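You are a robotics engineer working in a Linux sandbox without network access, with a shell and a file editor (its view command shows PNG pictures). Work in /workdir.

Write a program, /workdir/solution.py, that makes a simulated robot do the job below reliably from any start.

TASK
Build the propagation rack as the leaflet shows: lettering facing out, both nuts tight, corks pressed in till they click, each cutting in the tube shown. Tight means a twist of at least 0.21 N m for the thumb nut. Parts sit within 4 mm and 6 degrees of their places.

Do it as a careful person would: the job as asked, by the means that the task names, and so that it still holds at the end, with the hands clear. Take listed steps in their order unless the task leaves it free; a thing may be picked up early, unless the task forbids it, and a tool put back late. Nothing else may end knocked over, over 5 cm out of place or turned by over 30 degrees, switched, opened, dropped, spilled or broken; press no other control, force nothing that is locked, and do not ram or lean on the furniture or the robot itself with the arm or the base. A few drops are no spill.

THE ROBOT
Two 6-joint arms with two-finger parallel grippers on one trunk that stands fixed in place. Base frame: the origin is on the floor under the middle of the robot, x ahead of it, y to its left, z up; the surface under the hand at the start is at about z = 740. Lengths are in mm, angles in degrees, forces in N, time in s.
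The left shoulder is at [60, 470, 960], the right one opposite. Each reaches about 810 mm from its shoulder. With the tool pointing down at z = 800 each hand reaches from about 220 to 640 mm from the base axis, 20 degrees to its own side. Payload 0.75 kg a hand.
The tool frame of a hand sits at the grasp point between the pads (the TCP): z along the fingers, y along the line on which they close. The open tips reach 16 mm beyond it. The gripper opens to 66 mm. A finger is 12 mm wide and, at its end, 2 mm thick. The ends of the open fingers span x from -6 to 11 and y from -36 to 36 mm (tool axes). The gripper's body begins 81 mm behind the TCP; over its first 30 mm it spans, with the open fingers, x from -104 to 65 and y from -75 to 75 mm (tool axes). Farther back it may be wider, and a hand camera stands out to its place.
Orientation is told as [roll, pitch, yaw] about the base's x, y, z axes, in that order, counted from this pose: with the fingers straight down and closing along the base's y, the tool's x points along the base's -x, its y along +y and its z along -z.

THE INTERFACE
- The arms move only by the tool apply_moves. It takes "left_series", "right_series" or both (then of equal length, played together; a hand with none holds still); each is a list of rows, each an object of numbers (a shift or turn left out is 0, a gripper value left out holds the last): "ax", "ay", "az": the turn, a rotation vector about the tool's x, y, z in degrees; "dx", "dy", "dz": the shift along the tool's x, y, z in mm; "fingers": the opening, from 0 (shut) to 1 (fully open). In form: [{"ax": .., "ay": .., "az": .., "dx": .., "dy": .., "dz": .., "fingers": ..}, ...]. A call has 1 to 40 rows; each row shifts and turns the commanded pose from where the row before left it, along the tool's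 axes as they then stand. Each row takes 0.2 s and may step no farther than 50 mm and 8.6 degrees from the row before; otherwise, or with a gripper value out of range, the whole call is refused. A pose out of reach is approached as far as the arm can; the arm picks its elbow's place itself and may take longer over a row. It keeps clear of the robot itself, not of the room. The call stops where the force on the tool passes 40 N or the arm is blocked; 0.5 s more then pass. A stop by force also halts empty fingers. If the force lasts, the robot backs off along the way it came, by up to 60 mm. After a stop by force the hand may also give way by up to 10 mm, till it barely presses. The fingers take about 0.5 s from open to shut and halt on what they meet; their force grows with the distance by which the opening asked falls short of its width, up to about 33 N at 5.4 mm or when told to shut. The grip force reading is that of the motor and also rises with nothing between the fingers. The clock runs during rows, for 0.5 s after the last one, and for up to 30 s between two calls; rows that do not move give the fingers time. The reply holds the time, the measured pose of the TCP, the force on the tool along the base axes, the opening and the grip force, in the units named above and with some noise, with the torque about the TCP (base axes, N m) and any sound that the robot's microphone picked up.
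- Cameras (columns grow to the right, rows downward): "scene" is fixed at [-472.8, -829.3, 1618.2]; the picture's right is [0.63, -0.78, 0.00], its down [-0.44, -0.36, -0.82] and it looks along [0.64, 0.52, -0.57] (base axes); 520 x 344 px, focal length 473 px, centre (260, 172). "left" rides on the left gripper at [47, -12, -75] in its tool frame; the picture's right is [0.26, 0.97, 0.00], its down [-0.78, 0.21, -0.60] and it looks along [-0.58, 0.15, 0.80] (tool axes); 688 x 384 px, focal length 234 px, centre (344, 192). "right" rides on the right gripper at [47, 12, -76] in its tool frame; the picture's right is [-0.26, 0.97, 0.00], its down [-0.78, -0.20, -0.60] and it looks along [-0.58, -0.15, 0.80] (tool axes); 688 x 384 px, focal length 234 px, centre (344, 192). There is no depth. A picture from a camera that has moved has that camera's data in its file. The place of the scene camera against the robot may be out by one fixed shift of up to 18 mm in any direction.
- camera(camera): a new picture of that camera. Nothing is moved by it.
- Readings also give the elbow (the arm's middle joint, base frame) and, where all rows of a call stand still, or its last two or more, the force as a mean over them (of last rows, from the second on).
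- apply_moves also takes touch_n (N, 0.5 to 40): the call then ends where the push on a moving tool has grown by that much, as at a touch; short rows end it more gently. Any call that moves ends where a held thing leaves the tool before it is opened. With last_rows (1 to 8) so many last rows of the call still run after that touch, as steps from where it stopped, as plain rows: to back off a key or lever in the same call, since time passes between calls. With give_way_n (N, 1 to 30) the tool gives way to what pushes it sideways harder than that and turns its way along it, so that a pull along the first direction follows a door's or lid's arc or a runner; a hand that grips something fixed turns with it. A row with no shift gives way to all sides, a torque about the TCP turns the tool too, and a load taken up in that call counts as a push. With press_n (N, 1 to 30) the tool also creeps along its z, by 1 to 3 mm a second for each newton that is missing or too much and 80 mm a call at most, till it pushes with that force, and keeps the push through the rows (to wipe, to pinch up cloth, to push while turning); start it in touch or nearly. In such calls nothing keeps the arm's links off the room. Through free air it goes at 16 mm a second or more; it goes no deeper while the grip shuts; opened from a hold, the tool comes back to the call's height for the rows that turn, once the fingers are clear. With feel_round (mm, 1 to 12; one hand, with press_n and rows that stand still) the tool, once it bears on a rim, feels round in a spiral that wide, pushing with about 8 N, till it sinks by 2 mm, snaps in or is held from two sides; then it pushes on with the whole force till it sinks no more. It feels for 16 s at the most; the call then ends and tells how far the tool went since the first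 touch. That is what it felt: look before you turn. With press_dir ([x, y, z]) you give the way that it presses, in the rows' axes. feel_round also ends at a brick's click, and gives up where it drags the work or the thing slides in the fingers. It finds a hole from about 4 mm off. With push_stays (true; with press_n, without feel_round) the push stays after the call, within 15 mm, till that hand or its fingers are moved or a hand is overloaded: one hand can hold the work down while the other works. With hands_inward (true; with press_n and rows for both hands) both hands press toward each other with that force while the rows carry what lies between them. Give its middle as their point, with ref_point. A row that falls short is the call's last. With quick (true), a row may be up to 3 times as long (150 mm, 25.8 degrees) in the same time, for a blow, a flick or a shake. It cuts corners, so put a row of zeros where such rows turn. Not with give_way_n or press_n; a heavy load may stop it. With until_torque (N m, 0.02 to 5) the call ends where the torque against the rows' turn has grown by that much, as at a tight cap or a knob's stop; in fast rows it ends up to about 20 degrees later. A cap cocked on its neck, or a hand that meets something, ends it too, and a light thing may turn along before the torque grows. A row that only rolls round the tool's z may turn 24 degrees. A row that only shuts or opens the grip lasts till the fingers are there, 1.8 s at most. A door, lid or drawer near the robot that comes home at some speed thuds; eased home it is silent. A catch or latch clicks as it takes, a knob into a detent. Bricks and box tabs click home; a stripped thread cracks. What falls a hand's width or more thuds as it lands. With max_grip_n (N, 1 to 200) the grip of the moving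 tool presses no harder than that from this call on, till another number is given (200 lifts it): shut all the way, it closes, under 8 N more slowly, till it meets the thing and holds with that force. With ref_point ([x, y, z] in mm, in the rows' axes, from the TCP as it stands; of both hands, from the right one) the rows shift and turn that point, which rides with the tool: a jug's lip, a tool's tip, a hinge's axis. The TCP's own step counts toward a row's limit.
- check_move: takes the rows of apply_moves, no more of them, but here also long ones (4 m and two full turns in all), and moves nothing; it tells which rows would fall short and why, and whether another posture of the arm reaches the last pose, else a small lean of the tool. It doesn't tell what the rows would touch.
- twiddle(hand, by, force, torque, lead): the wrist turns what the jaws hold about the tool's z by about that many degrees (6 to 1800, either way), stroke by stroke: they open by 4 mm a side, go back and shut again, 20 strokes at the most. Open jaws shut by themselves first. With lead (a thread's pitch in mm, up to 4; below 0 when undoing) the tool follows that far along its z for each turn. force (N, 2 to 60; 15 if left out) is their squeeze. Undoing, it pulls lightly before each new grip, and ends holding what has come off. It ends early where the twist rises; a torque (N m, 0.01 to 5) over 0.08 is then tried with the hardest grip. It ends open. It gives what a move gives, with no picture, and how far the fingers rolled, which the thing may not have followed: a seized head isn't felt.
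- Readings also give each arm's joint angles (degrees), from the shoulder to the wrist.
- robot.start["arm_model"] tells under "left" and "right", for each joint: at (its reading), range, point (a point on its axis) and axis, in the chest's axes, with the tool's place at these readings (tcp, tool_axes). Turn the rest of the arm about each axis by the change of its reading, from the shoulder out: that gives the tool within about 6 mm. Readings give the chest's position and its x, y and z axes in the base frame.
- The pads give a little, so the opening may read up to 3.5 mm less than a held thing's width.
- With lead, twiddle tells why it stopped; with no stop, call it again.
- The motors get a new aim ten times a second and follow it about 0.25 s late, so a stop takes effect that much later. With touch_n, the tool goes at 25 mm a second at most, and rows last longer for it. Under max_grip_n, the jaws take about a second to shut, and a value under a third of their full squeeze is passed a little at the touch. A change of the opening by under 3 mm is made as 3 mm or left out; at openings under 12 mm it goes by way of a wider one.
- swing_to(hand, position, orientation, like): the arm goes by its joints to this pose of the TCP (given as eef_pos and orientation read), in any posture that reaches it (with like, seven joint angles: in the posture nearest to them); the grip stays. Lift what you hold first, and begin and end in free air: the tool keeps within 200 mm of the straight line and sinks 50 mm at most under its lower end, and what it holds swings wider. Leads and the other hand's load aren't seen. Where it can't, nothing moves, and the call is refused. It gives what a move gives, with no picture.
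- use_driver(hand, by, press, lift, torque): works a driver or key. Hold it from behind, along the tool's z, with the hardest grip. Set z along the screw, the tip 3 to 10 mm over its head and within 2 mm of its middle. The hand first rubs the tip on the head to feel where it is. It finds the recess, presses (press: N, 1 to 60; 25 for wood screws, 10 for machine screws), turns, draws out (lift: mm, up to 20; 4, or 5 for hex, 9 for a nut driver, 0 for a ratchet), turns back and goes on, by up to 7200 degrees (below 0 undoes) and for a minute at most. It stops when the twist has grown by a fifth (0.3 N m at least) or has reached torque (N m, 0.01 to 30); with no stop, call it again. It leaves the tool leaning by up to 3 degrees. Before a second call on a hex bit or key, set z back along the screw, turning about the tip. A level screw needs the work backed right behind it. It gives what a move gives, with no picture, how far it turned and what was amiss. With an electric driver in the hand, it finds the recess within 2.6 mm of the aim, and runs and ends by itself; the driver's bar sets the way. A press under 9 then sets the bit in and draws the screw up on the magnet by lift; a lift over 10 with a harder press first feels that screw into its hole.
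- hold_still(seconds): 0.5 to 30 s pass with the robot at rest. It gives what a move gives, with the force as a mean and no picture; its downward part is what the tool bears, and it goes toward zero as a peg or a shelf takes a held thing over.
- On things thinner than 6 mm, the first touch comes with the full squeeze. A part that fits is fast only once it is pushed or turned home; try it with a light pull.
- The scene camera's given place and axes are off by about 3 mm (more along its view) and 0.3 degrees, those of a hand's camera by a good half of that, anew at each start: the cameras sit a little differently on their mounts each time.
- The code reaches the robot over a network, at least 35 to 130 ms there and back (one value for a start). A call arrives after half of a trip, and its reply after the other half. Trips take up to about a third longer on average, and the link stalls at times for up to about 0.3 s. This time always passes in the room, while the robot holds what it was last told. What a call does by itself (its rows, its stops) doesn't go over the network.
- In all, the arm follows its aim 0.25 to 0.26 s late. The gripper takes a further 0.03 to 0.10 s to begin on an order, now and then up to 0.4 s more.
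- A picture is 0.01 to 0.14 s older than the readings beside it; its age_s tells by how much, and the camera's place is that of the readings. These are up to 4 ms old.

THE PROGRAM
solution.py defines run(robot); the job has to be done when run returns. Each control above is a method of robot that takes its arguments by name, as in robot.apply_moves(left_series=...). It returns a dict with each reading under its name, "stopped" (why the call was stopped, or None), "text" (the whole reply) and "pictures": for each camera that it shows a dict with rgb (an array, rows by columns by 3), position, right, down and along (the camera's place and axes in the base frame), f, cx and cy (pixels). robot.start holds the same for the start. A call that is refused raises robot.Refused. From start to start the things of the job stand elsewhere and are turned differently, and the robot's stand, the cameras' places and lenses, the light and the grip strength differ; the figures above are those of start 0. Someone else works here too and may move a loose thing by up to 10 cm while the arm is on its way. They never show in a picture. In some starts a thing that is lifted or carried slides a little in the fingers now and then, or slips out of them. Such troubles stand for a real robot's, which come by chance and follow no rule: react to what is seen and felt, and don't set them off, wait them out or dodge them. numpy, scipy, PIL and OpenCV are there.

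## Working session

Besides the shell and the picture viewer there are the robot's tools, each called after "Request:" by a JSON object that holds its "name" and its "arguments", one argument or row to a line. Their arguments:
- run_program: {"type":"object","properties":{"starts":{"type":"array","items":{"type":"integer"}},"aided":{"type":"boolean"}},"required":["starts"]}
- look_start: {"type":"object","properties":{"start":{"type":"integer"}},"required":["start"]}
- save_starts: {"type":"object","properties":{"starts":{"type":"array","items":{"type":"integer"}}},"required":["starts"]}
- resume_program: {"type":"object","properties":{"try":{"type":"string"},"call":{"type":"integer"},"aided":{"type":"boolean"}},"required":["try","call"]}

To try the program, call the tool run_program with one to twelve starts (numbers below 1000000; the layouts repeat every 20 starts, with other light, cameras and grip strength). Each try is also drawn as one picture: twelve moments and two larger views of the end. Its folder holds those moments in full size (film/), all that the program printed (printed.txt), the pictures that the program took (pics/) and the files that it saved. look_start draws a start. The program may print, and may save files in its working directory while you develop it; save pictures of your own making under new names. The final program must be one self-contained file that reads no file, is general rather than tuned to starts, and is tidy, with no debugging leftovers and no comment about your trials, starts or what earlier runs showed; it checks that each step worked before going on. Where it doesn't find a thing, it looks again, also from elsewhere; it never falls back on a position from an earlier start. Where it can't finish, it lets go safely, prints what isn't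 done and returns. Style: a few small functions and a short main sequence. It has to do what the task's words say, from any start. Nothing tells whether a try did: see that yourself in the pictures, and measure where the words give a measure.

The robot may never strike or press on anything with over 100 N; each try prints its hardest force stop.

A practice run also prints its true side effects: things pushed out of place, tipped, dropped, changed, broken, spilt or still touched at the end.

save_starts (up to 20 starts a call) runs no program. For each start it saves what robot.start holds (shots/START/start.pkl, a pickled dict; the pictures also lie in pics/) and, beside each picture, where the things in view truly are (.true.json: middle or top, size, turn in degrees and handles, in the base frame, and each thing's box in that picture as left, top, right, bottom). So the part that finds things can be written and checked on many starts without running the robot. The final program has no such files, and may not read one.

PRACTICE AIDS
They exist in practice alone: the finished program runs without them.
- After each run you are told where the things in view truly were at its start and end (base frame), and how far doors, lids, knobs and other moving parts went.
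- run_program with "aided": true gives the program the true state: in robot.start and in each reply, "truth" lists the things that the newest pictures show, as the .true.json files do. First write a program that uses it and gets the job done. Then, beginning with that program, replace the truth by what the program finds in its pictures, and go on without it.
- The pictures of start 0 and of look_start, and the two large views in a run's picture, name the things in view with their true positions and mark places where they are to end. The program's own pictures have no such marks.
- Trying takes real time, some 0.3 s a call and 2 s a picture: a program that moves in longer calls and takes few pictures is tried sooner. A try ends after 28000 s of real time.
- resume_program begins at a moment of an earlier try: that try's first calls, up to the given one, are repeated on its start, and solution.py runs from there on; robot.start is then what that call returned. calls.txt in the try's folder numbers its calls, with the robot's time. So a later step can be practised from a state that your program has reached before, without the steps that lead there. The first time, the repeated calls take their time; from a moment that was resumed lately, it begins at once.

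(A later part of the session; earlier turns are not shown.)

```bash
cd /workdir; cat src/10_solids.py src/20_arm.py src/40_fit.py
```

```text
# ---------------------------------------------------------------- solids

def corners(*ranges):
    return np.array(list(itertools.product(*ranges)), float)


def ring(radius, z, count=12, x=0.0, y=0.0):
    angle = np.arange(count) * 2 * np.pi / count
    return np.c_[x + radius * np.cos(angle), y + radius * np.sin(angle), np.full(count, z)]


def hull(points):
    """A convex solid as its face planes (outward normal, offset)."""
    return np.unique(ConvexHull(points).equations.round(4), axis=0)


def plane_heights(solids, points):
    planes = np.vstack(solids)
    return points @ planes[:, :3].T + planes[:, 3], np.cumsum([0] + [len(s) for s in solids[:-1]])


def distances(solids, points):
    """From each point to each solid; too small near corners, negative inside."""
    heights, firsts = plane_heights(solids, points)
    return np.maximum.reduceat(heights, firsts, -1)


def hidden(solids, eye, points, grow=0.0):
    """Which points lie behind or in one of the solids, grown by so much."""
    heights, firsts = plane_heights(solids, np.vstack([eye, points]))
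    near, far = heights[0] - grow, heights[1:] - grow
    cut = near / np.where(abs(near - far) < 1e-9, 1e-9, near - far)
    enter = np.where(near > 0, np.where(far > 0, 2, cut), 0)
    leave = np.where((near <= 0) & (far > 0), cut, 1)
    return (np.maximum.reduceat(enter, firsts, 1) < np.minimum.reduceat(leave, firsts, 1)).any(1)


def placed(solids, pose):
    back = inv(pose)
    return [planes @ back for planes in solids]


def balls(start, end, count):
    """A row of spheres (x, y, z, radius)."""
    return np.linspace(start, end, count)


def carried(poses, spheres):
    centres = put(poses, spheres[:, :3])
    return np.concatenate([centres, np.broadcast_to(spheres[:, 3:], centres.shape[:-1] + (1,))], -1)


def ball_gaps(some, others):
    """The least gap from each set of spheres to the other spheres."""
    apart = cdist(some[..., :3].reshape(-1, 3), others[:, :3]) - others[:, 3]
    return (apart.min(1).reshape(some.shape[:-1]) - some[..., 3]).min(-1)


# One finger, with y counted from its pad; then the rest of the hand; both in tool axes.
FINGER_SOLIDS = [
    hull(np.vstack([corners((-3, 7), (0, 2), (17,)), corners((19,), (6, 21), (-40,)),
                    corners((-31,), (9, 24), (-55,)), corners((20,), (8, 24), (-60,))])),
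    hull(np.vstack([ring(9, y, 8, 19.5, -51.5) for y in (7, 25)])[:, [0, 2, 1]]),
    hull(corners((-24, 21), (9, 24), (-81, -58)))]
HAND_SOLIDS = [hull(corners((-22, 22), (-75, 75), (-106, -83))), hull(corners((-25, 30), (-24, 24), (-200, -106))),
               hull(corners((-112, -62), (-22, 22), (-136, -96)))]
FINGER_BALLS = np.vstack([
    [[-1.5, 1, 15.5, 1.5], [2, 1, 15.5, 1.5], [5.5, 1, 15.5, 1.5]],
    *[np.c_[x, y, z, r] for z, y, r, low, high in [
        ([11.5] * 3, [2.2] * 3, [2.2] * 3, -3, 6), ([6] * 3, [3.2] * 3, [3] * 3, -4.5, 6.5),
        ([-1] * 3, [4.5] * 3, [4] * 3, -6, 7), ([-10] * 3, [6.5] * 3, [5] * 3, -9, 8),
        ([-21] * 3, [9] * 3, [6.5] * 3, -12, 9), ([-35] * 3, [12] * 3, [8] * 3, -16, 11),
        ([-52] * 3, [16] * 3, [11] * 3, -21, 18)] for x in [np.linspace(low, high, 3)]],
    balls((-12, 17, -71, 14), (10, 17, -71, 14), 2)])
HAND_BALLS = np.vstack([
    balls((-10, -62, -95, 16), (-10, 62, -95, 16), 7), balls((10, -62, -95, 16), (10, 62, -95, 16), 7),
    np.c_[corners((-96,), (-11, 11), (-110,)), [15] * 2], np.c_[corners((-76,), (-11, 11), (-122,)), [15] * 2],
    [[-102, 0, -122, 18], [-48, 0, -130, 18], [51, -12, -79, 15], [51, 12, -79, 15]],
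    balls((0, 0, -130, 33), (0, 0, -205, 38), 3)])


def hand_solids(width):
    finger = placed(FINGER_SOLIDS, shift(y=width / 2))
    return finger + [planes * [1, -1, 1, 1] for planes in finger] + HAND_SOLIDS


def hand_balls(width):
    finger = FINGER_BALLS + [0, width / 2, 0, 0]
    return np.vstack([finger, finger * [1, -1, 1, 1], HAND_BALLS])


# ---------------------------------------------------------------- the arms

UPPER_ARM, FOREARM, HAND_LENGTH = np.array([59.55, 0, 300]), 300.0, 199.7
JOINT_LOW = np.array([-170, -95, 30, -168, 10, -170])     # the elbow and the wrist stay bent
JOINT_HIGH = np.array([170, 68, 165, 168, 122, 170])
JOINT_SPARE = np.array([4.5, 2, 7, 6.5, 3.5, 4.5])     # from there to the joints' very ends
UPPER_BALLS = np.vstack([balls((0, 0, 0, 70), (0, 0, 300, 42), 6), [[60, 0, 300, 42]]])
FORE_BALLS = balls((0, 0, 60, 34), (0, 0, 270, 38), 6)
OPENING, CAMERA_PLACE = 66.0, (47.2, -12.5, -75.4)     # the left camera; the right one mirrors it


def link_poses(q):
    """Upper arm, forearm and tool, seen from the shoulder."""
    upper = spin(2, q[..., 0]) @ spin(1, q[..., 1])
    fore = upper @ shift(*UPPER_ARM) @ spin(1, q[..., 2])
    wrist = fore @ shift(z=FOREARM) @ spin(2, q[..., 3]) @ spin(1, q[..., 4])
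    return upper, fore, wrist @ shift(z=HAND_LENGTH) @ spin(2, q[..., 5])


def joint_angles(tool):
    """The joints that give this tool pose, seen from the shoulder; NaN if it is too far."""
    wrist = tool[..., :3, 3] - HAND_LENGTH * tool[..., :3, 2]
    upper, crank = norm(UPPER_ARM), np.arctan2(UPPER_ARM[0], UPPER_ARM[2])
    cos = ((wrist ** 2).sum(-1) - upper ** 2 - FOREARM ** 2) / (2 * upper * FOREARM)
    bend = np.arccos(np.where(abs(cos) <= 1, cos, np.nan))
    shoulder = (np.arctan2(norm(wrist[..., :2], axis=-1), wrist[..., 2]) - crank
                - np.arctan2(FOREARM * np.sin(bend), upper + FOREARM * cos))
    waist, shoulder, elbow = heading(wrist), np.degrees(shoulder), np.degrees(bend + crank)
    rest = spin(1, -shoulder - elbow) @ spin(2, -waist) @ tool
    return np.stack([waist, shoulder, elbow, heading(rest[..., :3, 2]), tilt(rest),
                     heading(rest[..., 2, :2] * [-1, 1])], -1)


def lead(q, way):
    """How far the joints' aims must lead, against gravity and friction, when they turn that way."""
    reach = norm(put(link_poses(q)[1], [0, 0, FOREARM])[:2]) / 600
    fore, roll, bend = np.radians([q[1] + q[2], q[3], q[4]])
    sag = [0, -1.51 * reach, -.47, .6 * np.sin(fore) * np.sin(bend) * np.sin(roll),
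           -.31 * (np.cos(fore) * np.sin(bend) + np.sin(fore) * np.cos(bend) * np.cos(roll)), 0]
    return sag + np.tanh(way / 0.25) * [.26, .87 * reach, .32, .08, .08, .2]


class Arm:
    """One arm.  Joint angles are as read; poses are true ones, by the calibration in `errors`."""

    def __init__(self, robot, side):
        self.robot, self.side = robot, side
        self.shoulder = shift(*robot.start["chest position"]) @ shift(*robot.start["arm_model"][side]["point"][1])
        self.errors = np.zeros((3, 6))    # of the shoulder's pose, the joints and the camera's pose
        self.read(robot.start)
        self.aim = self.read_pose
        picture = robot.start["pictures"][side]
        self.mount = inv(self.read_pose) @ frame(picture["position"], picture["along"], picture["right"])
        self.mount[:3, 3] = np.multiply(CAMERA_PLACE, [1, np.sign(self.shoulder[1, 3]), 1])
        self.other = self.held = None
        self.clicks = 0

    def read(self, reply):
        turn = Rotation.from_euler("xyz", reply[self.side + "_orientation"], degrees=True).as_rotvec(degrees=True)
        self.read_pose = nudge(np.r_[reply[self.side + "_eef_pos"], turn]) @ spin(1, 180)
        self.q, self.posture = joint_angles(inv(self.shoulder) @ self.read_pose), reply[self.side + "_joint angles"]
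        self.width, self.squeeze = reply[self.side + "_gripper_width"], reply[self.side + "_gripper_force"]
        self.force = np.array(reply[self.side + "_contact_force"])

    def order(self, control, **options):
        """Calls one of the robot's controls and keeps both arms' readings up to date."""
        reply = getattr(self.robot, control)(**options)
        self.read(reply)
        self.other.read(reply)
        self.clicks += any(sound in str(reply.get("heard")) for sound in ("snap", "click"))
        return reply

    def links(self, q):
        return [self.shoulder @ nudge(self.errors[0]) @ link for link in link_poses(q + self.errors[1])]

    def tool(self, q=None):
        return self.links(self.q if q is None else q)[2]

    def camera(self, q):
        return self.tool(q) @ self.mount @ nudge(self.errors[2])

    def solve(self, tool, slack=0):
        """The joints for these tool poses; NaN where they are out of range."""
        q = joint_angles(inv(self.shoulder @ nudge(self.errors[0])) @ tool) - self.errors[1]
        return np.where(((q > JOINT_LOW - slack) & (q < JOINT_HIGH + slack)).all(-1, keepdims=True), q, np.nan)

    def reach(self, tool):
        q = self.solve(tool, 8)
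        if np.isnan(q).any():
            raise Trouble("the %s arm cannot reach there" % self.side)
        return q

    def body(self, q, width=None, load=True):
        """The spheres that stand for the arm and what it holds."""
        upper, fore, tool = self.links(q)
        parts = [(upper, UPPER_BALLS), (fore, FORE_BALLS), (tool, hand_balls(self.width if width is None else width))]
        if self.held and load:
            parts.append((tool @ self.held.grip, self.held.shape.balls()))
        return np.concatenate([carried(pose, spheres) for pose, spheres in parts], -2)

    def rows_along(self, path):
        """The rows that lead the aim through these postures; a step that is too long for one row is split."""
        rows = []
        for goal in self.shoulder @ link_poses(np.array(path))[2]:
            whole = step_between(self.aim, goal)
            for parts in range(int(max(norm(whole[:3]) / 49, norm(whole[3:]) / 8.5)) + 1, 0, -1):
                step = step_between(self.aim, goal) / parts
                rows.append(dict(zip(("dx", "dy", "dz", "ax", "ay", "az"), step.tolist())))
                self.aim = self.aim @ nudge(step)
        return rows

    def ease_to(self, aim):
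        start = joint_angles(inv(self.shoulder) @ self.aim)
        self.move(self.rows_along(np.linspace(start, aim, int(abs(aim - start).max() * 1.3) + 4)[1:]) + [{}])

    def send(self, rows, **options):
        """Plays the rows; gives the last reply.  A row that falls short counts as a stop."""
        for first in range(0, len(rows), 40):
            reply = self.order("apply_moves", **{self.side + "_series": rows[first:first + 40]}, **options)
            reply["stopped"] = reply["stopped"] or next((reply[key] for key in reply if "out of reach" in key), None)
            if reply["stopped"]:
                self.aim = self.read_pose
                break
        return reply

    def move(self, rows):
        reply = self.send(rows)
        if reply["stopped"]:
            raise Trouble("the %s arm was stopped: %s" % (self.side, reply["stopped"]))
        return reply

    def settle(self, goal):
        """Makes a small move with an aim that is given outright, since rows let the aim drift."""
        aim = goal + lead(goal, goal - self.q)
        pose = self.shoulder @ link_poses(aim)[2]
        angles = Rotation.from_matrix((pose @ spin(1, 180))[:3, :3]).as_euler("xyz", degrees=True)
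        try:
            reply = self.order("swing_to", hand=self.side, position=pose[:3, 3].tolist(), orientation=angles.tolist(),
                               like=list(self.posture))
        except self.robot.Refused:
            return self.ease_to(aim)
        self.aim = self.read_pose if reply["stopped"] else pose

    def travel(self, *goals, pace=1.0):
        """Goes straight by the joints from goal to goal, starting and ending gently."""
        rows = []
        for before, goal in zip((self.q,) + goals, goals):
            start, end = joint_angles(inv(self.shoulder) @ self.aim), goal + lead(goal, goal - before)
            for count in itertools.count(2):
                share = np.linspace(0, 1, count + 1)
                path = start + np.outer((share + (1 - np.cos(np.pi * share)) / 2) / 2, end - start)
                poses = link_poses(path)[2]
                steps = inv(poses[:-1]) @ poses[1:]
                turns = Rotation.from_matrix(steps[:, :3, :3]).magnitude()
                if norm(steps[:, :3, 3], axis=1).max() < 48 * pace and np.degrees(turns.max()) < 8.3 * pace:
                    break
            rows += self.rows_along(path[1:]) + [{}]
        self.move(rows + [{}])

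    def glide(self, goal, stride=6.0):
        """Moves the tool along a straight line, as far as the arm can follow it."""
        step = step_between(self.tool(), goal)
        count = int(max(norm(step[:3]) / stride, norm(step[3:]) / 4)) + 1
        tools = self.tool() @ np.array([nudge(step * share) for share in np.linspace(0, 1, count + 1)[1:]])
        path = self.solve(tools, JOINT_SPARE)
        path = path[np.logical_and.accumulate(np.isfinite(path[:, 0]))]
        if len(path):
            aims = [q + lead(q, (q - before) * count) for before, q in zip([self.q, *path], path)]
            self.move(self.rows_along(aims) + [{}])

    def open_to(self, width):
        self.send([{"fingers": min(width / OPENING, 1.0)}, {}])

    def shut(self, force):
        self.send([{"fingers": 0.0}, {}, {}], max_grip_n=force)


class Approach:
    """Brings a tool to its goal along a line, step by step.  The large joints never turn back, since
    their friction would throw the tool aside: the wrist brings a point of the tool back to the line."""

    def __init__(self, arm, goal, line, point=(0, 0, 0), breadth=15.0):
        self.arm, self.goal, self.line, self.point, self.breadth = arm, goal, line, point, breadth
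        self.fix = np.zeros(6)      # a step about the wrist that makes up for what has been seen to go amiss
        arm.settle(arm.reach(shift(*-self.left() * line) @ goal))
        note("    settled", self.left(), step_between(shift(*-self.left() * line) @ goal, arm.tool()))

    def left(self):
        return (put(self.goal, self.point) - put(self.arm.tool(), self.point)) @ self.line

    def aim_for(self, tool, source):
        """The joints' aims that bring the tool to this pose, coming along the line from near the source."""
        wrist = shift(*put(tool, [0, 0, -HAND_LENGTH]))
        fix = wrist @ nudge(self.fix) @ inv(wrist)
        q, back = self.arm.reach(fix @ tool), step_between(fix @ tool, shift(*-12 * self.line) @ fix @ source)
        return q + lead(q, 10 * (q - self.arm.reach(fix @ tool @ nudge(back / 10))))

    def step(self, left, gain=0.5, in_touch=False, wander=0.0):
        """Goes to this distance from the goal and learns from where the tool ends."""
        arm, line, tool = self.arm, self.line, shift(*-left * self.line) @ self.goal
        arm.ease_to(self.aim_for(tool, tool))
        miss = put(arm.tool(), self.point) - put(tool, self.point)
        twist = np.radians(tool[:3, :3] @ step_between(tool, arm.tool())[3:]) @ line
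        across, lever = np.eye(3) - np.outer(line, line), tool[:3, :3] @ np.add(self.point, [0, 0, HAND_LENGTH])
        effect = np.vstack([across @ np.cross(np.eye(3), lever).T, self.breadth * line, 30 * across])
        wanted = np.r_[RANDOM.normal(0, wander, 4) - np.r_[across @ miss, self.breadth * twist], 0, 0, 0]
        turn = np.linalg.lstsq(effect, wanted, rcond=None)[0]
        sunk = (np.cross(turn, lever) + miss * (not in_touch)) @ line
        self.fix += gain * np.r_[-sunk * line, np.degrees(turn)]
        note("    stop", left, miss, np.degrees(twist))

    def push(self, force, until=lambda: False):
        """Leans on what the tool touches, harder and harder up to this force, and eases off again."""
        arm, start = self.arm, self.left()
        touch = self.aim_for(*[shift(*-start * self.line) @ self.goal] * 2)
        for depth in np.arange(4, 4 * force, 3.5):
            self.step(start - depth, 0.6, True)
            note("   push", depth, arm.force, self.left())
            if until() or -arm.force @ self.line > force or norm(arm.force) > 36 or self.left() < start - 8:
                break
        arm.ease_to(touch)

    def through(self, *stops, force=np.inf):
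        """Goes from stop to stop, unless something is in the way or resists so hard; tells whether it got there."""
        pushes = []
        for left in stops:
            self.step(left)
            pushes.append(-self.arm.force @ self.line)
            if self.left() > left + 8 or pushes[-1] > min(pushes) + force:
                return False
        return True
# ---------------------------------------------------------------- fitting a model to pictures

class Thing:
    """A thing of the job.  While an arm holds it, `grip` is its pose in that arm's tool frame."""

    def __init__(self, name, shape, pose=None):
        self.name, self.shape, self.rest = name, shape, pose
        self.arm = self.grip = self.width = self.margin = self.colours = self.last = None

    @property
    def pose(self):
        return self.arm.tool() @ self.grip if self.arm else self.rest

    @pose.setter
    def pose(self, pose):
        self.rest, self.grip = pose, inv(self.arm.tool()) @ pose if self.arm else None

    def pose_in(self, shot):
        return self.arm.tool(shot.hands[self.arm][0]) @ self.grip if self.arm else self.rest

    def points(self):
        return put(self.pose, self.shape.skin[::3])


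def edge_clues(shape, pose, pivot, shot, blockers, reach):
    """For each edge point in view: how far it moves across the edge, in pixels, for a step about
    the pivot, and the offsets and strengths of the three best edges that the picture has there."""
    points, steps, out, tones = shape.outline(put(inv(pose), shot.eye))
    points, steps, out = put(pose, points), steps @ pose[:3, :3].T, out @ pose[:3, :3].T
    seen = shot.inside(shot.pixels(points))
    if seen.any():
        seen[seen] = ~hidden(shot.blockers, shot.eye, points[seen], 1.0)
    if seen.any():
        own = [] if shape is TUBE else placed(shape.solids, pose)
        seen[seen] = ~hidden(blockers + own, shot.eye, points[seen], -0.4)
    if not seen.any():
        return None
    points, steps, out, tones = points[seen], steps[seen], out[seen], tones[seen]
    pixels = shot.pixels(points)
    along = (shot.pixels(points + steps / 10) - pixels) * 10
    weight, along = np.minimum(norm(along, axis=1) / 4, 1.5), unit(along)
    across = along[:, ::-1] * [1, -1]
    across *= np.where(((shot.pixels(points + out / 10) - pixels) * across).sum(1) < 0, -1, 1)[:, None]
    line = (pixels[:, None] + np.arange(-reach - 3, reach + 4)[:, None] * across[:, None]).astype(np.float32)
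    colours = sum(cv2.remap(shot.rgb, line + np.float32(side * along[:, None]), None, cv2.INTER_LINEAR,
                            borderMode=cv2.BORDER_REPLICATE).astype(np.float32) for side in (-1.2, 0, 1.2)) / 3
    change = colours[:, 3:-1] - colours[:, 1:-3]
    grey = change.mean(2)
    contrast = np.sqrt(grey ** 2 + 2 * ((change - grey[..., None]) ** 2).sum(2))
    before, here, after = contrast[:, :-2], contrast[:, 1:-1], contrast[:, 2:]
    offsets = np.arange(-reach, reach + 1) + (after - before) / np.maximum(4 * here - 2 * before - 2 * after, 1e-3)
    power = here / (colours[:, 3:-3].mean(2) + 30)
    strength = np.where((here > before) & (here >= after), power ** 2 / (power ** 2 + 0.07 ** 2), 0)
    for tone in set(tones):
        level = shot.level(tone, colours[tones == tone])
        inner, outer, rim = level[:, 1:-5], level[:, 5:-1], out[tones == tone].any(1)[:, None]
        stands_out = 1 - 0.45 * outer * (tone not in (GREY, PINE, GLASS))
        least = {BRASS: 0.45, CORK: 0.3}.get(tone, 0.2)     # brass may glare white
        strength[tones == tone] *= least + (1 - least) * np.where(rim, inner * stands_out, np.maximum(inner, outer))
    best = np.argsort(-strength, 1)[:, :3]
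    depth = (points - shot.eye) @ shot.pose[:3, 2]
    gain = np.c_[across * shot.f, -((pixels - shot.centre) * across).sum(1)] / depth[:, None]
    gain = gain @ shot.pose[:3, :3].T @ pivot[:3, :3]
    slopes = np.c_[gain, np.radians(np.cross(put(inv(pivot), points), gain))]
    return slopes, np.take_along_axis(offsets, best, 1), np.take_along_axis(strength, best, 1), weight, pixels, across


def best_step(slopes, offsets, strength, weight, spread):
    """Tries many steps of about this spread and narrows down on the one that meets most edges."""
    random = np.random.default_rng(0)
    few = random.permutation(len(weight))[:250]
    slopes, offsets, strength, weight = (a[few].astype(np.float32) for a in (slopes, offsets, strength, weight))
    middle, scatter = np.zeros(6), np.diag(spread ** 2)
    for count in (900, 400, 300, 200):
        steps = np.vstack([middle, random.multivariate_normal(middle, scatter, count)])
        moved = steps.astype(np.float32) @ slopes.T
        blur = np.clip(moved.std(0).mean() / 3, 0.8, 2.5)
        score = (strength / (1 + ((moved[..., None] - offsets) / blur) ** 2)).max(2) @ weight / weight.sum()
        score -= 0.006 * ((steps / spread) ** 2).sum(1)
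        elite = steps[np.argsort(-score)[:count // 25]]
        middle, scatter = elite[0], np.cov(elite.T) * 0.7 + scatter * 0.03
    return middle


class Fit:
    """The pose of a shape that suits the pictures best, starting from a pose that is good to `spread`
    (three shifts and three turns about the pivot).  `match` is the share of its edges found there;
    `normal` and `pull` are its equations."""

    def __init__(self, shape, pose, shots, spread, around=(), pivot=None):
        spread, step = np.array(spread, float) + 1e-3, np.zeros(6)
        pivot = pose if pivot is None else pivot
        self.pose, self.step, self.match, self.seen = pose, step, 0.0, 0.0
        self.normal, self.pull = np.zeros((6, 6)), np.zeros(6)
        scenes = [(shot, in_sight(around, shot, shape)) for shot in shots]
        wide = spread[:3].max() + np.radians(spread[3:].max()) * norm(put(inv(pivot) @ pose, shape.skin), axis=1).max()
        for stage in range(3):
            moved = pivot @ nudge(step)
            reach = 0 if stage else 2.5 * wide
            clues = [edge_clues(shape, moved @ inv(pivot) @ pose, moved, shot, blockers,
                                int(np.clip(reach * shot.f / norm(moved[:3, 3] - shot.eye), 4, 28)))
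                     for shot, blockers in scenes]
            if not any(clues):
                return
            slopes, offsets, strength, weight = (np.concatenate(c) for c in list(zip(*filter(None, clues)))[:4])
            change = np.zeros(6) if stage else best_step(slopes, offsets, strength, weight, spread)
            for blur in (1.5, 1.0, 0.8):
                misses = offsets - (slopes @ change)[:, None]
                trust = strength / (1 + (misses / blur) ** 2) ** 2
                miss, trust = np.take_along_axis(misses, trust.argmax(1)[:, None], 1)[:, 0], trust.max(1) * weight / 1.5
                normal, pull = slopes.T * trust @ slopes, slopes.T @ (trust * miss) - (step + change) / spread ** 2
                change = change + np.linalg.solve(normal + np.diag(spread ** -2), pull)
            step = step_between(np.eye(4), nudge(step) @ nudge(change))
        self.step, self.pose, self.seen = step, pivot @ nudge(step) @ inv(pivot) @ pose, weight.sum()
        self.match = (strength * (abs(misses) < 1.2)).max(1) @ weight / self.seen
        self.normal, self.pull = normal, normal @ step + step / spread ** 2


def fit_together(world, arm, plays, shots):
    """Fits things to several pictures at once, as this arm sees them.  A play is a list of things that
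    move together, a pivot and a spread; each picture by the other arm has some play of its own.
    Gives the evidence for each play's first thing."""
    leaders = list(plays)
    plays = leaders + [([shot], plays[-1][1], [1.2, 1.2, 1.2, .15, .15, .15]) for shot in shots if shot.arm is not arm]
    total = np.zeros(6 * len(plays))
    for breadth in (1.3, 0.4):
        normal, pull = np.eye(len(total)), -total
        for ((thing, *_), pivot, _), shot in itertools.product(leaders, shots):
            rows = np.hstack([((thing in members) - (shot in members)) * adjoint(inv(pivot) @ centre) * spread
                              for members, centre, spread in plays])
            fit = Fit(thing.shape, thing.pose_in(shot), [shot], breadth * norm(rows, axis=1), world.but(thing), pivot)
            trust = ramp(fit.match, .2, .6)
            normal, pull = normal + trust * rows.T @ fit.normal @ rows, pull + trust * rows.T @ fit.pull
        change = np.linalg.solve(normal, pull)
        total += change
        for (members, centre, spread), step in zip(plays, change.reshape(-1, 6)):
            for member in members:
                member.pose = centre @ nudge(step * spread) @ inv(centre) @ member.pose
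    matches = [evidence(world, thing, shots) for (thing, *_), _, _ in leaders]
    note("  together", "".join("\n     %s %s" % (getattr(m[0], "name", "shot"), t * sp) for (m, _, sp), t in zip(plays, total.reshape(-1, 6))), np.array(matches))
    return matches


def evidence(world, thing, shots):
    """By how much the share of the thing's edges that these pictures show in their places is enough."""
    found, sought = 0, 1
    for shot in shots:
        blockers = in_sight(world.but(thing), shot, thing.shape)
        if clues := edge_clues(thing.shape, thing.pose_in(shot), shift(), shot, blockers, 3):
            offsets, strength, weight = clues[1:4]
            found, sought = found + (strength * (abs(offsets) < 1.2)).max(1) @ weight, sought + weight.sum()
    return found / sought - ENOUGH[thing.shape]


def in_sight(things, shot, sought):
    """All that can hide this shape in this picture, but for the hands.  Only a tube shows through a tube."""
    solids = [np.array([[0, 0, 1, -TABLE + 2.0]])]
    for thing in things:
        if thing.shape is not TUBE or sought is not TUBE:
            solids += placed(thing.shape.solids, thing.pose_in(shot))
    return solids
```

```bash
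cd /workdir; cat src/50_find.py src/55_survey.py src/56_all.py
```

```text
# ---------------------------------------------------------------- finding the things

TABLE_AREA = np.array([[150.0, -760.0], [790.0, 640.0]])
LIES_FLAT = {BASE: (0, 26.5), RAIL: (12, 12), PARTS_TRAY: (8.7, 8.7), PLANT_TRAY: (8.3, 8.3)}  # top face: z, height
ENOUGH = {BASE: .36, RAIL: .42, PARTS_TRAY: .23, PLANT_TRAY: .23, PLATE: .35, UPRIGHT: .38, NUT: .38, STOPPER: .38,
          TUBE: .25, CUTTING: .36}    # the least match of a thing that is where it is expected
CLEARLY = 0.25     # so much more leaves no doubt


def votes(shots, tone, points):
    """For each point of a grid, the share of the pictures that show this tone there."""
    flat = np.ascontiguousarray(points, np.float32).reshape(-1, points.shape[-2], 3)
    tally = np.zeros(flat.shape[:2] + (2,), np.float32)
    for shot in shots:
        lens = np.array([[shot.f, 0, shot.centre[0] + .5], [0, shot.f, shot.centre[1] + .5], [0, 0, 1]])
        u, v, depth = cv2.split(cv2.transform(flat, lens @ inv(shot.pose)[:3]))
        depth = np.maximum(depth, 1)
        nearness = np.minimum(250 / depth, 1)[..., None] ** 2
        tally += cv2.remap(shot.layers(tone), u / depth, v / depth, cv2.INTER_LINEAR) * nearness
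    return (tally[..., 0] / (tally[..., 1] + 50)).reshape(points.shape[:-1])


def probes(shape):
    """Points of a shape that should show its tone, and points around it that should not."""
    if shape is BASE:
        rims = shape.edges[~shape.edges[:, 3].any(1)][::2]
        inward = unit(np.cross(Z, rims[:, 1]))
        return rims[:, 0] + 3 * inward, rims[:, 0] - 7 * inward
    points = RANDOM.uniform(shape.skin.min(0) - 11, shape.skin.max(0) + 11, (9000, 3))
    if shape in LIES_FLAT:
        points[:, 2] = LIES_FLAT[shape][0] - 2
    depth = distances(shape.solids[:1 if shape is CUTTING else 2], points).min(1)
    return points[(depth < -1) & (depth > -12)][:70], points[(depth > 5) & (depth < 11)][:80]


def guess(shape, volume, origin):
    """The pose that best puts the shape where the votes are."""
    core, shell = probes(shape)
    flat, centre = shape in LIES_FLAT, core.mean(0)
    smooth = ndimage.gaussian_filter(volume, 0.6)

    def scores(poses):
        cells = ((put(poses, np.vstack([core, shell])) - origin) / 3).round().astype(int)
        found = smooth[tuple(np.moveaxis(cells.clip(0, np.array(smooth.shape) - 1), -1, 0))]
        found *= flat | (cells[..., 2] >= 0)
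        return found[..., :len(core)].mean(-1) - found[..., len(core):].mean(-1)

    def shaken(poses, reach, angle):
        turns = RANDOM.normal(0, angle, poses.shape[:-2] + (3,)) * [not flat, not flat, 1]
        change = np.tile(np.eye(4), poses.shape[:-2] + (1, 1))
        matrices = Rotation.from_rotvec(turns.reshape(-1, 3), degrees=True).as_matrix()
        change[..., :3, :3] = matrices.reshape(turns.shape + (3,))
        change[..., :3, 3] = RANDOM.normal(0, reach, turns.shape) * [1, 1, not flat]
        return poses @ shift(*centre) @ change @ shift(*-centre)

    count, patches = 12000, ndimage.label(volume >= 0.45 * volume.max())[0]
    chance = 1 / (np.bincount(patches.ravel())[patches[patches > 0]] + np.ptp(core, axis=0).max() * 8)
    spots = RANDOM.choice(np.argwhere(patches) * 3 + origin, count, p=chance / chance.sum())
    poses = spin(2, RANDOM.uniform(0, 360, count))
    if not flat:
        lean = np.where(RANDOM.random(count) < 0.8, RANDOM.normal(90, 15, count), RANDOM.uniform(0, 180, count))
        poses = poses @ spin(0, lean) @ spin(2, RANDOM.uniform(0, 360, count))
    poses[:, :3, 3] = spots - np.einsum("nij,nj->ni", poses[:, :3, :3], RANDOM.choice(core, count))
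    poses = poses[np.argsort(-np.concatenate([scores(some) for some in np.split(poses, 12)]))[:50]]
    for reach in (8, 6, 4, 3, 2, 1.5, 1, 1, .6):
        tries = shaken(np.repeat(poses[:, None], 30, 1), reach, np.degrees(reach / np.ptp(core, axis=0).max() * 1.5))
        tries[:, 0] = poses
        poses = tries[np.arange(len(poses)), scores(tries).argmax(1)]
    if flat:
        poses[:, 2, 3] = TABLE + LIES_FLAT[shape][1] - LIES_FLAT[shape][0]
    return poses[scores(poses).argmax()]


def squared(pose, shape):
    """The pose, tipped about the shape's middle till its most upright axis is plumb."""
    up, middle = pose[2, :3], shape.skin.mean(0)
    axis = np.eye(3)[abs(up).argmax()] * np.sign(up[abs(up).argmax()])
    turn = unit(np.cross(axis, up)) * np.degrees(np.arccos(min(axis @ up, 1)))
    return pose @ nudge(np.r_[middle, turn]) @ shift(*-middle)


def height_over_ground(world, shape, poses):
    return gaps(carried(poses, shape.balls()), [thing for thing in world.but() if thing.shape in LIES_FLAT])


def dropped(world, shape, pose):
    """The pose, raised or lowered a little till the shape rests on what is under it."""
    poses = np.array([shift(z=z) @ pose for z in range(-12, 13)])
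    free = height_over_ground(world, shape, poses) > -0.5
    return poses[free.argmax()] if free.any() else pose


def leafy(poses, shots):
    """How well the pictures show the ends of the stem, the leaf and its stalk, for each pose of a cutting."""
    leaf = np.max([votes(shots, tone, put(poses, LEAF)).mean(1) for tone in (GREEN, PINK, PURPLE)], 0)
    ends = votes(shots, STEM, put(poses, np.outer([5, 9, 160, 164, -2, -6, 171, 175], Z))) @ np.repeat([1, -1], 4) / 4
    sunk = TABLE - put(poses, CUTTING.skin)[..., 2].min(1)
    return votes(shots, STEM, put(poses, STALK)).mean(1) + leaf + ends - ramp(sunk, 4, 20)


def flipped(pose, z):
    """The pose, turned end for end about this point of its axis."""
    return pose @ shift(z=z) @ spin(0, 180) @ shift(z=-z)


def variants(world, thing, pose, shots):
    """The poses that look much like this one from afar."""
    shape = thing.shape
    if shape in (PARTS_TRAY, PLANT_TRAY):
        return list(pose @ spin(2, np.arange(0, 360, 90)))
    if shape is BASE:
        return [pose @ shift(x, 12) @ spin(2, angle) @ shift(y=-12) for x in (0, -60, 60) for angle in (0, 180)]
    if shape in (NUT, STOPPER):
        middle = shape.skin.mean(0)
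        axes = [Z, -Z, Z + pose[:3, 2] * np.sign(pose[2, 2])] + list(ring(1, 0.45)) + list(ring(1, 0))
        return [dropped(world, shape, frame(put(pose, middle), axis) @ shift(*-middle)) for axis in axes]
    if shape is CUTTING:
        pose = best_fit(world, thing, [pose], shots).pose
        poses = np.vstack([way @ shift(z=z) @ spin(2, np.arange(0, 360, 6))
                           for way in (pose, flipped(pose, 85)) for z in range(-60, 61, 3)])
        return [poses[leafy(poses, shots).argmax()]]
    if shape is UPRIGHT:
        ends = [pose @ shift(z=z) for z in (0, -6, 6)] + [flipped(pose, z) for z in (21, 24, 27, 30)]
        return ends + [squared(end, shape) for end in ends]
    return [pose, squared(pose, shape)]


def clear_views(shots, points, count):
    """The pictures that show the most of these points from nearest."""
    def worth(shot):
        pixels = shot.pixels(points)
        inside = shot.inside(pixels)
        cells = pixels[inside].astype(int) // 8
        return ((1 - shot.covered[cells[:, 1], cells[:, 0]]) / norm(points[inside] - shot.eye, axis=1)).sum()
    return sorted(shots, key=worth, reverse=True)[:count]


def play_of(shape, pose, loose):
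    """The pivot and the spread for a shape that lies or stands near this pose."""
    plumb = shape in (NUT, STOPPER) and abs(pose[2, 2]) > 0.999
    lean = 0.3 if plumb else np.degrees(3.7 / np.ptp(shape.skin, axis=0).max()) * loose
    spread = ([2.5 * loose, 2.5 * loose, 1.5, .3, .3, 1.2 * loose] if shape in LIES_FLAT
              else [2 * loose] * 3 + [lean, lean, 3 * loose * (shape in (PLATE, UPRIGHT, CUTTING))])
    return pose @ shift(z=shape.skin[:, 2].mean()), spread


def best_fit(world, thing, poses, shots):
    """Fits the thing from each of these poses, till one leaves no doubt, and refines the best."""
    def fitted(pose, loose):
        pivot, spread = play_of(thing.shape, pose, loose)
        views = clear_views(shots, put(pose, thing.shape.skin[::3]), 7)
        fit = Fit(thing.shape, pose, views, spread, world.but(thing), pivot)
        if thing.shape in (NUT, STOPPER):     # taken the wrong way up, it fits best where it is sunk into the ground
            fit.match -= 0.25 * ramp(height_over_ground(world, thing.shape, fit.pose), -2, -4)
        return fit

    fits = []
    for pose in poses:
        fits.append(fitted(pose, 1.3))
        if thing.shape in (NUT, STOPPER) and fits[-1].match > 0.7:
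            break
    best = fitted(max(fits, key=lambda fit: fit.match + 0.08 * (tilt(fit.pose) < 2)).pose, 0.6)
    sunk = TABLE - put(best.pose, thing.shape.skin[:100])[:, 2].min()
    best.pose = shift(z=max(sunk, 0) * (thing.shape not in LIES_FLAT)) @ best.pose
    rests = gaps(carried(best.pose, thing.shape.balls()), world.but(thing, *world.of(LEAFLET))) < 9
    best.margin = best.match * ramp(best.seen, 10, 60) * rests - ENOUGH[thing.shape]
    note("fit", thing.name, put(best.pose, thing.shape.skin.mean(0)), tilt(best.pose), best.match, best.seen, np.array([f.match for f in fits]))
    return best


def search(world, things, shots, area, top):
    """Looks for these things, all of one shape, in an area of the table and up to some height above it."""
    shape = things[0].shape
    heights = [TABLE + LIES_FLAT[shape][1]] if shape in LIES_FLAT else np.arange(TABLE + 1, TABLE + top, 3)
    axes = [np.float32(axis) for axis in (*[np.arange(*ends, 3) for ends in area.T], heights)]
    grid = np.stack(np.meshgrid(*axes, indexing="ij"), -1)
    tone = SHADE if shape is BASE else shape.tones[0]
    volume = np.stack([votes(shots, tone, layer) for layer in np.moveaxis(grid, 2, 0)], -1)

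    def rub_out(other, pose):
        margin = 8 if other in (LEAFLET, RAIL) else 3 if shape.tones[0] in other.tones else -1
        ends, floor = put(pose, other.skin)[:, :2], grid[:, :, :1, :2]
        strong = (volume > 0.1) & ((floor > ends.min(0) - 15) & (floor < ends.max(0) + 15)).all(-1)
        clear = distances(placed(other.solids, pose), grid[strong]).min(1) > margin
        if other is shape and shape not in LIES_FLAT:
            clear &= cdist(grid[strong][:, :2], put(pose, shape.skin)[::2, :2]).min(1) > 9
        volume[strong] *= clear

    for other in world.but():
        if not other.arm:
            rub_out(other.shape, other.pose)
    fits = []
    for _ in range(len(things) + 3):
        if sum(fit.margin > CLEARLY for fit in fits) >= len(things) or volume.max() <= 0.2:
            break
        pose = guess(shape, volume, grid[0, 0, 0])
        fit = best_fit(world, things[0], variants(world, things[0], pose, shots), shots)
        if shape not in LIES_FLAT:
            rub_out(shape, fit.pose if fit.margin > 0 else pose)
        fits.append(fit)
    for fit in sorted(fits, key=lambda fit: -fit.margin):
        free = [thing for thing in things if thing.pose is None]
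        if free and fit.margin > 0 and not overlaps(world, shape, fit.pose):
            free[0].pose, free[0].margin = fit.pose, fit.margin


def overlaps(world, shape, pose):
    """Whether another thing of this shape is known to be there."""
    middle = put(pose, shape.skin[::3]).mean(0)
    return any(other.shape is shape and norm(other.points().mean(0) - middle) < 20 for other in world.but())
# ---------------------------------------------------------------- the first look round

# x, y, z, yaw, lean and roll of the left hand; the right one mirrors them.
ROUND_TRIP = [(300, 330, 985, 0, 0, 0), (400, 400, 985, -90, 10, 0), (420, 330, 1000, 0, 22, -15),
              (400, 220, 985, -80, 15, 10), (500, 280, 1020, -160, 5, 0), (440, 100, 1020, -170, 0, -15),
              (380, 60, 1000, -80, 25, 0), (330, -20, 985, -30, 12, 15), (420, 80, 1000, -10, 25, 0),
              (310, 130, 985, 0, 8, -12), (380, 60, 985, 75, 12, 0), (400, 200, 985, 70, 8, 15)]


def look_round(world):
    """Takes pictures from all round the table, with one arm after the other."""
    shots = []
    for arm in world.arms:
        arm.settle(arm.q)
    for arm, side in zip(world.arms, (1, -1)):
        park(world, arm.other)
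        for x, y, z, yaw, lean, roll in ROUND_TRIP:
            arm.travel(arm.solve(pointing((x, side * y, z), side * yaw, lean, side * roll), 4))
            shots.append(Shot(arm))
        balance_white(arm, shots)
    park(world, world.arms[1])
    return shots


def leaflet_pose(features):
    """The leaflet leans back by 30 degrees and holds most of the features above the table."""
    features = features[(features[:, 2] > TABLE + 30) & (norm(features[:, :2], axis=1) < 1000)]
    poses = spin(2, np.arange(-135, -45, 0.5)) @ spin(0, 60)
    depths = np.sort(features @ poses[:, :3, 2].T, 0).T
    counts = np.array([np.searchsorted(row, row + 5) - np.arange(len(row)) for row in depths])
    best, first = np.unravel_index(counts.argmax(), counts.shape)
    local = put(inv(poses[best]), features)
    local = local[abs(local[:, 2] - depths[best, first] - 2.5) < 3]
    local = local[abs(local[:, 0] - np.median(local[:, 0])) < 300]
    pose = poses[best] @ shift(np.percentile(local[:, 0], [0.5, 99.5]).mean(), 0, np.median(local[:, 2]))
    return pose @ shift(y=(TABLE - pose[2, 3]) / pose[2, 1])


def level(world, shots):
    """The calibration leaves the height and the slope of the table open; the things that lie flat tell them."""
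    flat = [(thing.pose, *LIES_FLAT[thing.shape]) for thing in world.but() if thing.shape in LIES_FLAT]
    feet = np.vstack([put(pose, ring(25, top - height, 4)) for pose, top, height in flat])
    middle = feet.mean(0)
    up = np.linalg.svd(feet - middle)[2][2]
    change = shift(*middle[:2], TABLE) @ inv(frame(middle, up * np.sign(up[2])))
    for arm in world.arms:
        arm.errors[0] = step_between(arm.shoulder, change @ arm.shoulder @ nudge(arm.errors[0]))
    for thing in world.but(world.things[0]):
        thing.pose = change @ thing.pose
    for shot in shots:
        shot.locate()


# ---------------------------------------------------------------- finding everything

HOLDERS = {PARTS_TRAY: {PLATE: [shift(0, -80, 9)], UPRIGHT: [shift(x, 80, 24.5) for x in (-50, 50)],
                        STOPPER: [shift(x, -30, 19) for x in (-81, -27, 27, 81)]},
           PLANT_TRAY: {TUBE: [shift(x, -60, 9) for x in SLOTS],
                        CUTTING: [shift(x, 18, 7.3) @ spin(0, -3) for x in SLOTS]}}
# The cuttings, from left to right as the leaflet shows them.
LEAVES = {"green cutting": GREEN, "pink cutting": PINK, "white cutting": WHITE, "purple cutting": PURPLE}


def missing(world, shape=None):
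    return [thing for thing in world.things if thing.pose is None and shape in (None, thing.shape)]


def look_in_holders(world, shots):
    for tray in world.but():
        for shape, offsets in HOLDERS.get(tray.shape, {}).items():
            for pose in tray.pose @ np.array(offsets):
                if missing(world, shape) and not overlaps(world, shape, pose):
                    thing = missing(world, shape)[0]
                    fit = best_fit(world, thing, [pose], shots)
                    if fit.margin > CLEARLY / 5:
                        thing.pose, thing.margin = fit.pose, fit.margin + CLEARLY


def tell_leaves_apart(world):
    """Deals the places of the loose cuttings out among them by the colours of their leaves."""
    cuttings = [thing for thing in world.but(*world.rack) if thing.shape is CUTTING and not thing.arm]
    suits = [[other.colours[cutting.name] for other in cuttings] for cutting in cuttings]
    note("leaves", np.array(suits))
    dealt = [(cuttings[i].pose, cuttings[i].colours, cuttings[i].margin) for i in linear_sum_assignment(suits, True)[1]]
    for cutting, found in zip(cuttings, dealt):
        cutting.pose, cutting.colours, cutting.margin = found


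def read_plate(plate, shots):
    """Turns the plate's pose so that the lettering is in the upper half of its -y face, by the best view of a face."""
    band = corners(np.linspace(-30, 30, 40), [-2.5], (27, 29, 31))
    views = [(unit(put(pose, band[0]) - shot.eye) @ pose[:3, 1] / norm(put(pose, band[0]) - shot.eye), shot, pose)
             for pose in plate.pose @ spin(2, np.array([0, 180])) for shot in shots
             if shot.inside(shot.pixels(put(pose, band)), 30).all()
             and not hidden(shot.blockers, shot.eye, put(pose, band)).any()]
    size, shot, pose = max(views, key=lambda view: view[0], default=(0, None, None))
    if size < 0.0007:
        return
    upper, middle, lower = [shot.colours(put(pose, band - [0, 0, down])).mean() / shot.white for down in (0, 10.5, 16)]
    note("lettering", size, np.array([upper, middle, lower]))
    if upper > 0.33:
        plate.pose = pose
    elif min(middle, lower) > 0.3:
        plate.pose = pose @ shift(z=42) @ spin(1, 180)
    else:
        plate.pose = pose @ spin(2, 180)


def find_missing(world, shots, area=TABLE_AREA, top=70):
    """Looks in these pictures for all things whose places are not known; gives those that it found."""
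    sought = missing(world)
    for shape in (RAIL, BASE, PARTS_TRAY, PLANT_TRAY, None, UPRIGHT, NUT, STOPPER, CUTTING, PLATE, TUBE):
        if shape is None:
            look_in_holders(world, shots)
        elif missing(world, shape):
            search(world, missing(world, shape), shots, area, top)
    return identify(world, [thing for thing in sought if thing.pose is not None], shots)


def identify(world, found, shots):
    """Reads the lettering and the leaves' colours of the things just found; the base takes the rack along."""
    for thing in found:
        if thing.shape is BASE:
            for part in world.rack[1:]:
                part.pose = thing.pose @ inv(thing.last) @ part.pose
            thing.last = thing.pose
        if thing.shape is PLATE:
            read_plate(thing, shots)
        if thing.shape is CUTTING:
            leaf = put(thing.pose, LEAF)[None]
            thing.colours = {name: votes(shots, tone, leaf).mean() for name, tone in LEAVES.items()}
    if any(thing.shape is CUTTING and thing not in world.rack for thing in found) and not missing(world, CUTTING):
        tell_leaves_apart(world)
    return found


def look_at(world, place, count, distance):
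    """Pictures of a place from above and from several sides, by the arms that hold nothing."""
    shots = []
    for arm in sorted(world.arms, key=lambda arm: norm(arm.shoulder[:2, 3] - place[:2])):
        if not arm.held and len(shots) < count:
            if not arm.other.held:
                park(world, arm.other)
            for _ in range(count - len(shots)):
                shots += view(world, arm, place + ring(30, 0), [shot.eye for shot in shots], None, distance, 50)
    return shots


def look_closer(world, thing):
    """Finds a thing anew from near where it was last seen; its place is unknown if it does not show clearly."""
    place, thing.last = thing.points().mean(0), thing.pose
    shots = look_at(world, place, 4, 215)
    thing.pose = None
    poses = variants(world, thing, thing.last, shots) if thing.shape in (CUTTING, UPRIGHT) else [thing.last]
    fit = best_fit(world, thing, poses, shots)
    if fit.margin < CLEARLY * 0.8 and shots:
        reach = 130 + np.ptp(thing.shape.skin, axis=0).max() / 2
        for found in find_missing(world, shots, place[:2] + [[-reach], [reach]], 130):
            if found.margin < CLEARLY / 3:
                found.pose = None
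    if thing.pose is None and fit.margin > 0 and not overlaps(world, thing.shape, fit.pose):
        thing.pose, thing.margin = fit.pose, fit.margin
        identify(world, [thing], shots)
    snap("closer_" + thing.name, shots, world.but(), place, 110)


def find_all(world, found):
    """Makes sure of the things just found from afar, and looks all over the table for those still missing."""
    for rounds_left in (2, 1, 0):
        doubtful = [thing.pose for thing in found
                    if thing.margin < CLEARLY * 0.6 or thing.shape in (CUTTING, UPRIGHT) and tilt(thing.pose) > 20]
        for pose in doubtful:
            look_closer(world, next(thing for thing in world.things if thing.pose is pose))
        if not missing(world):
            return
        if rounds_left:
            found = find_missing(world, [shot for y, x in itertools.product(range(450, -601, -210), (280, 520))
                                         for shot in look_at(world, np.array([x, y, TABLE]), 2, 290)], top=110)
    raise Hopeless("the %s is nowhere to be seen" % missing(world)[0].name)
```

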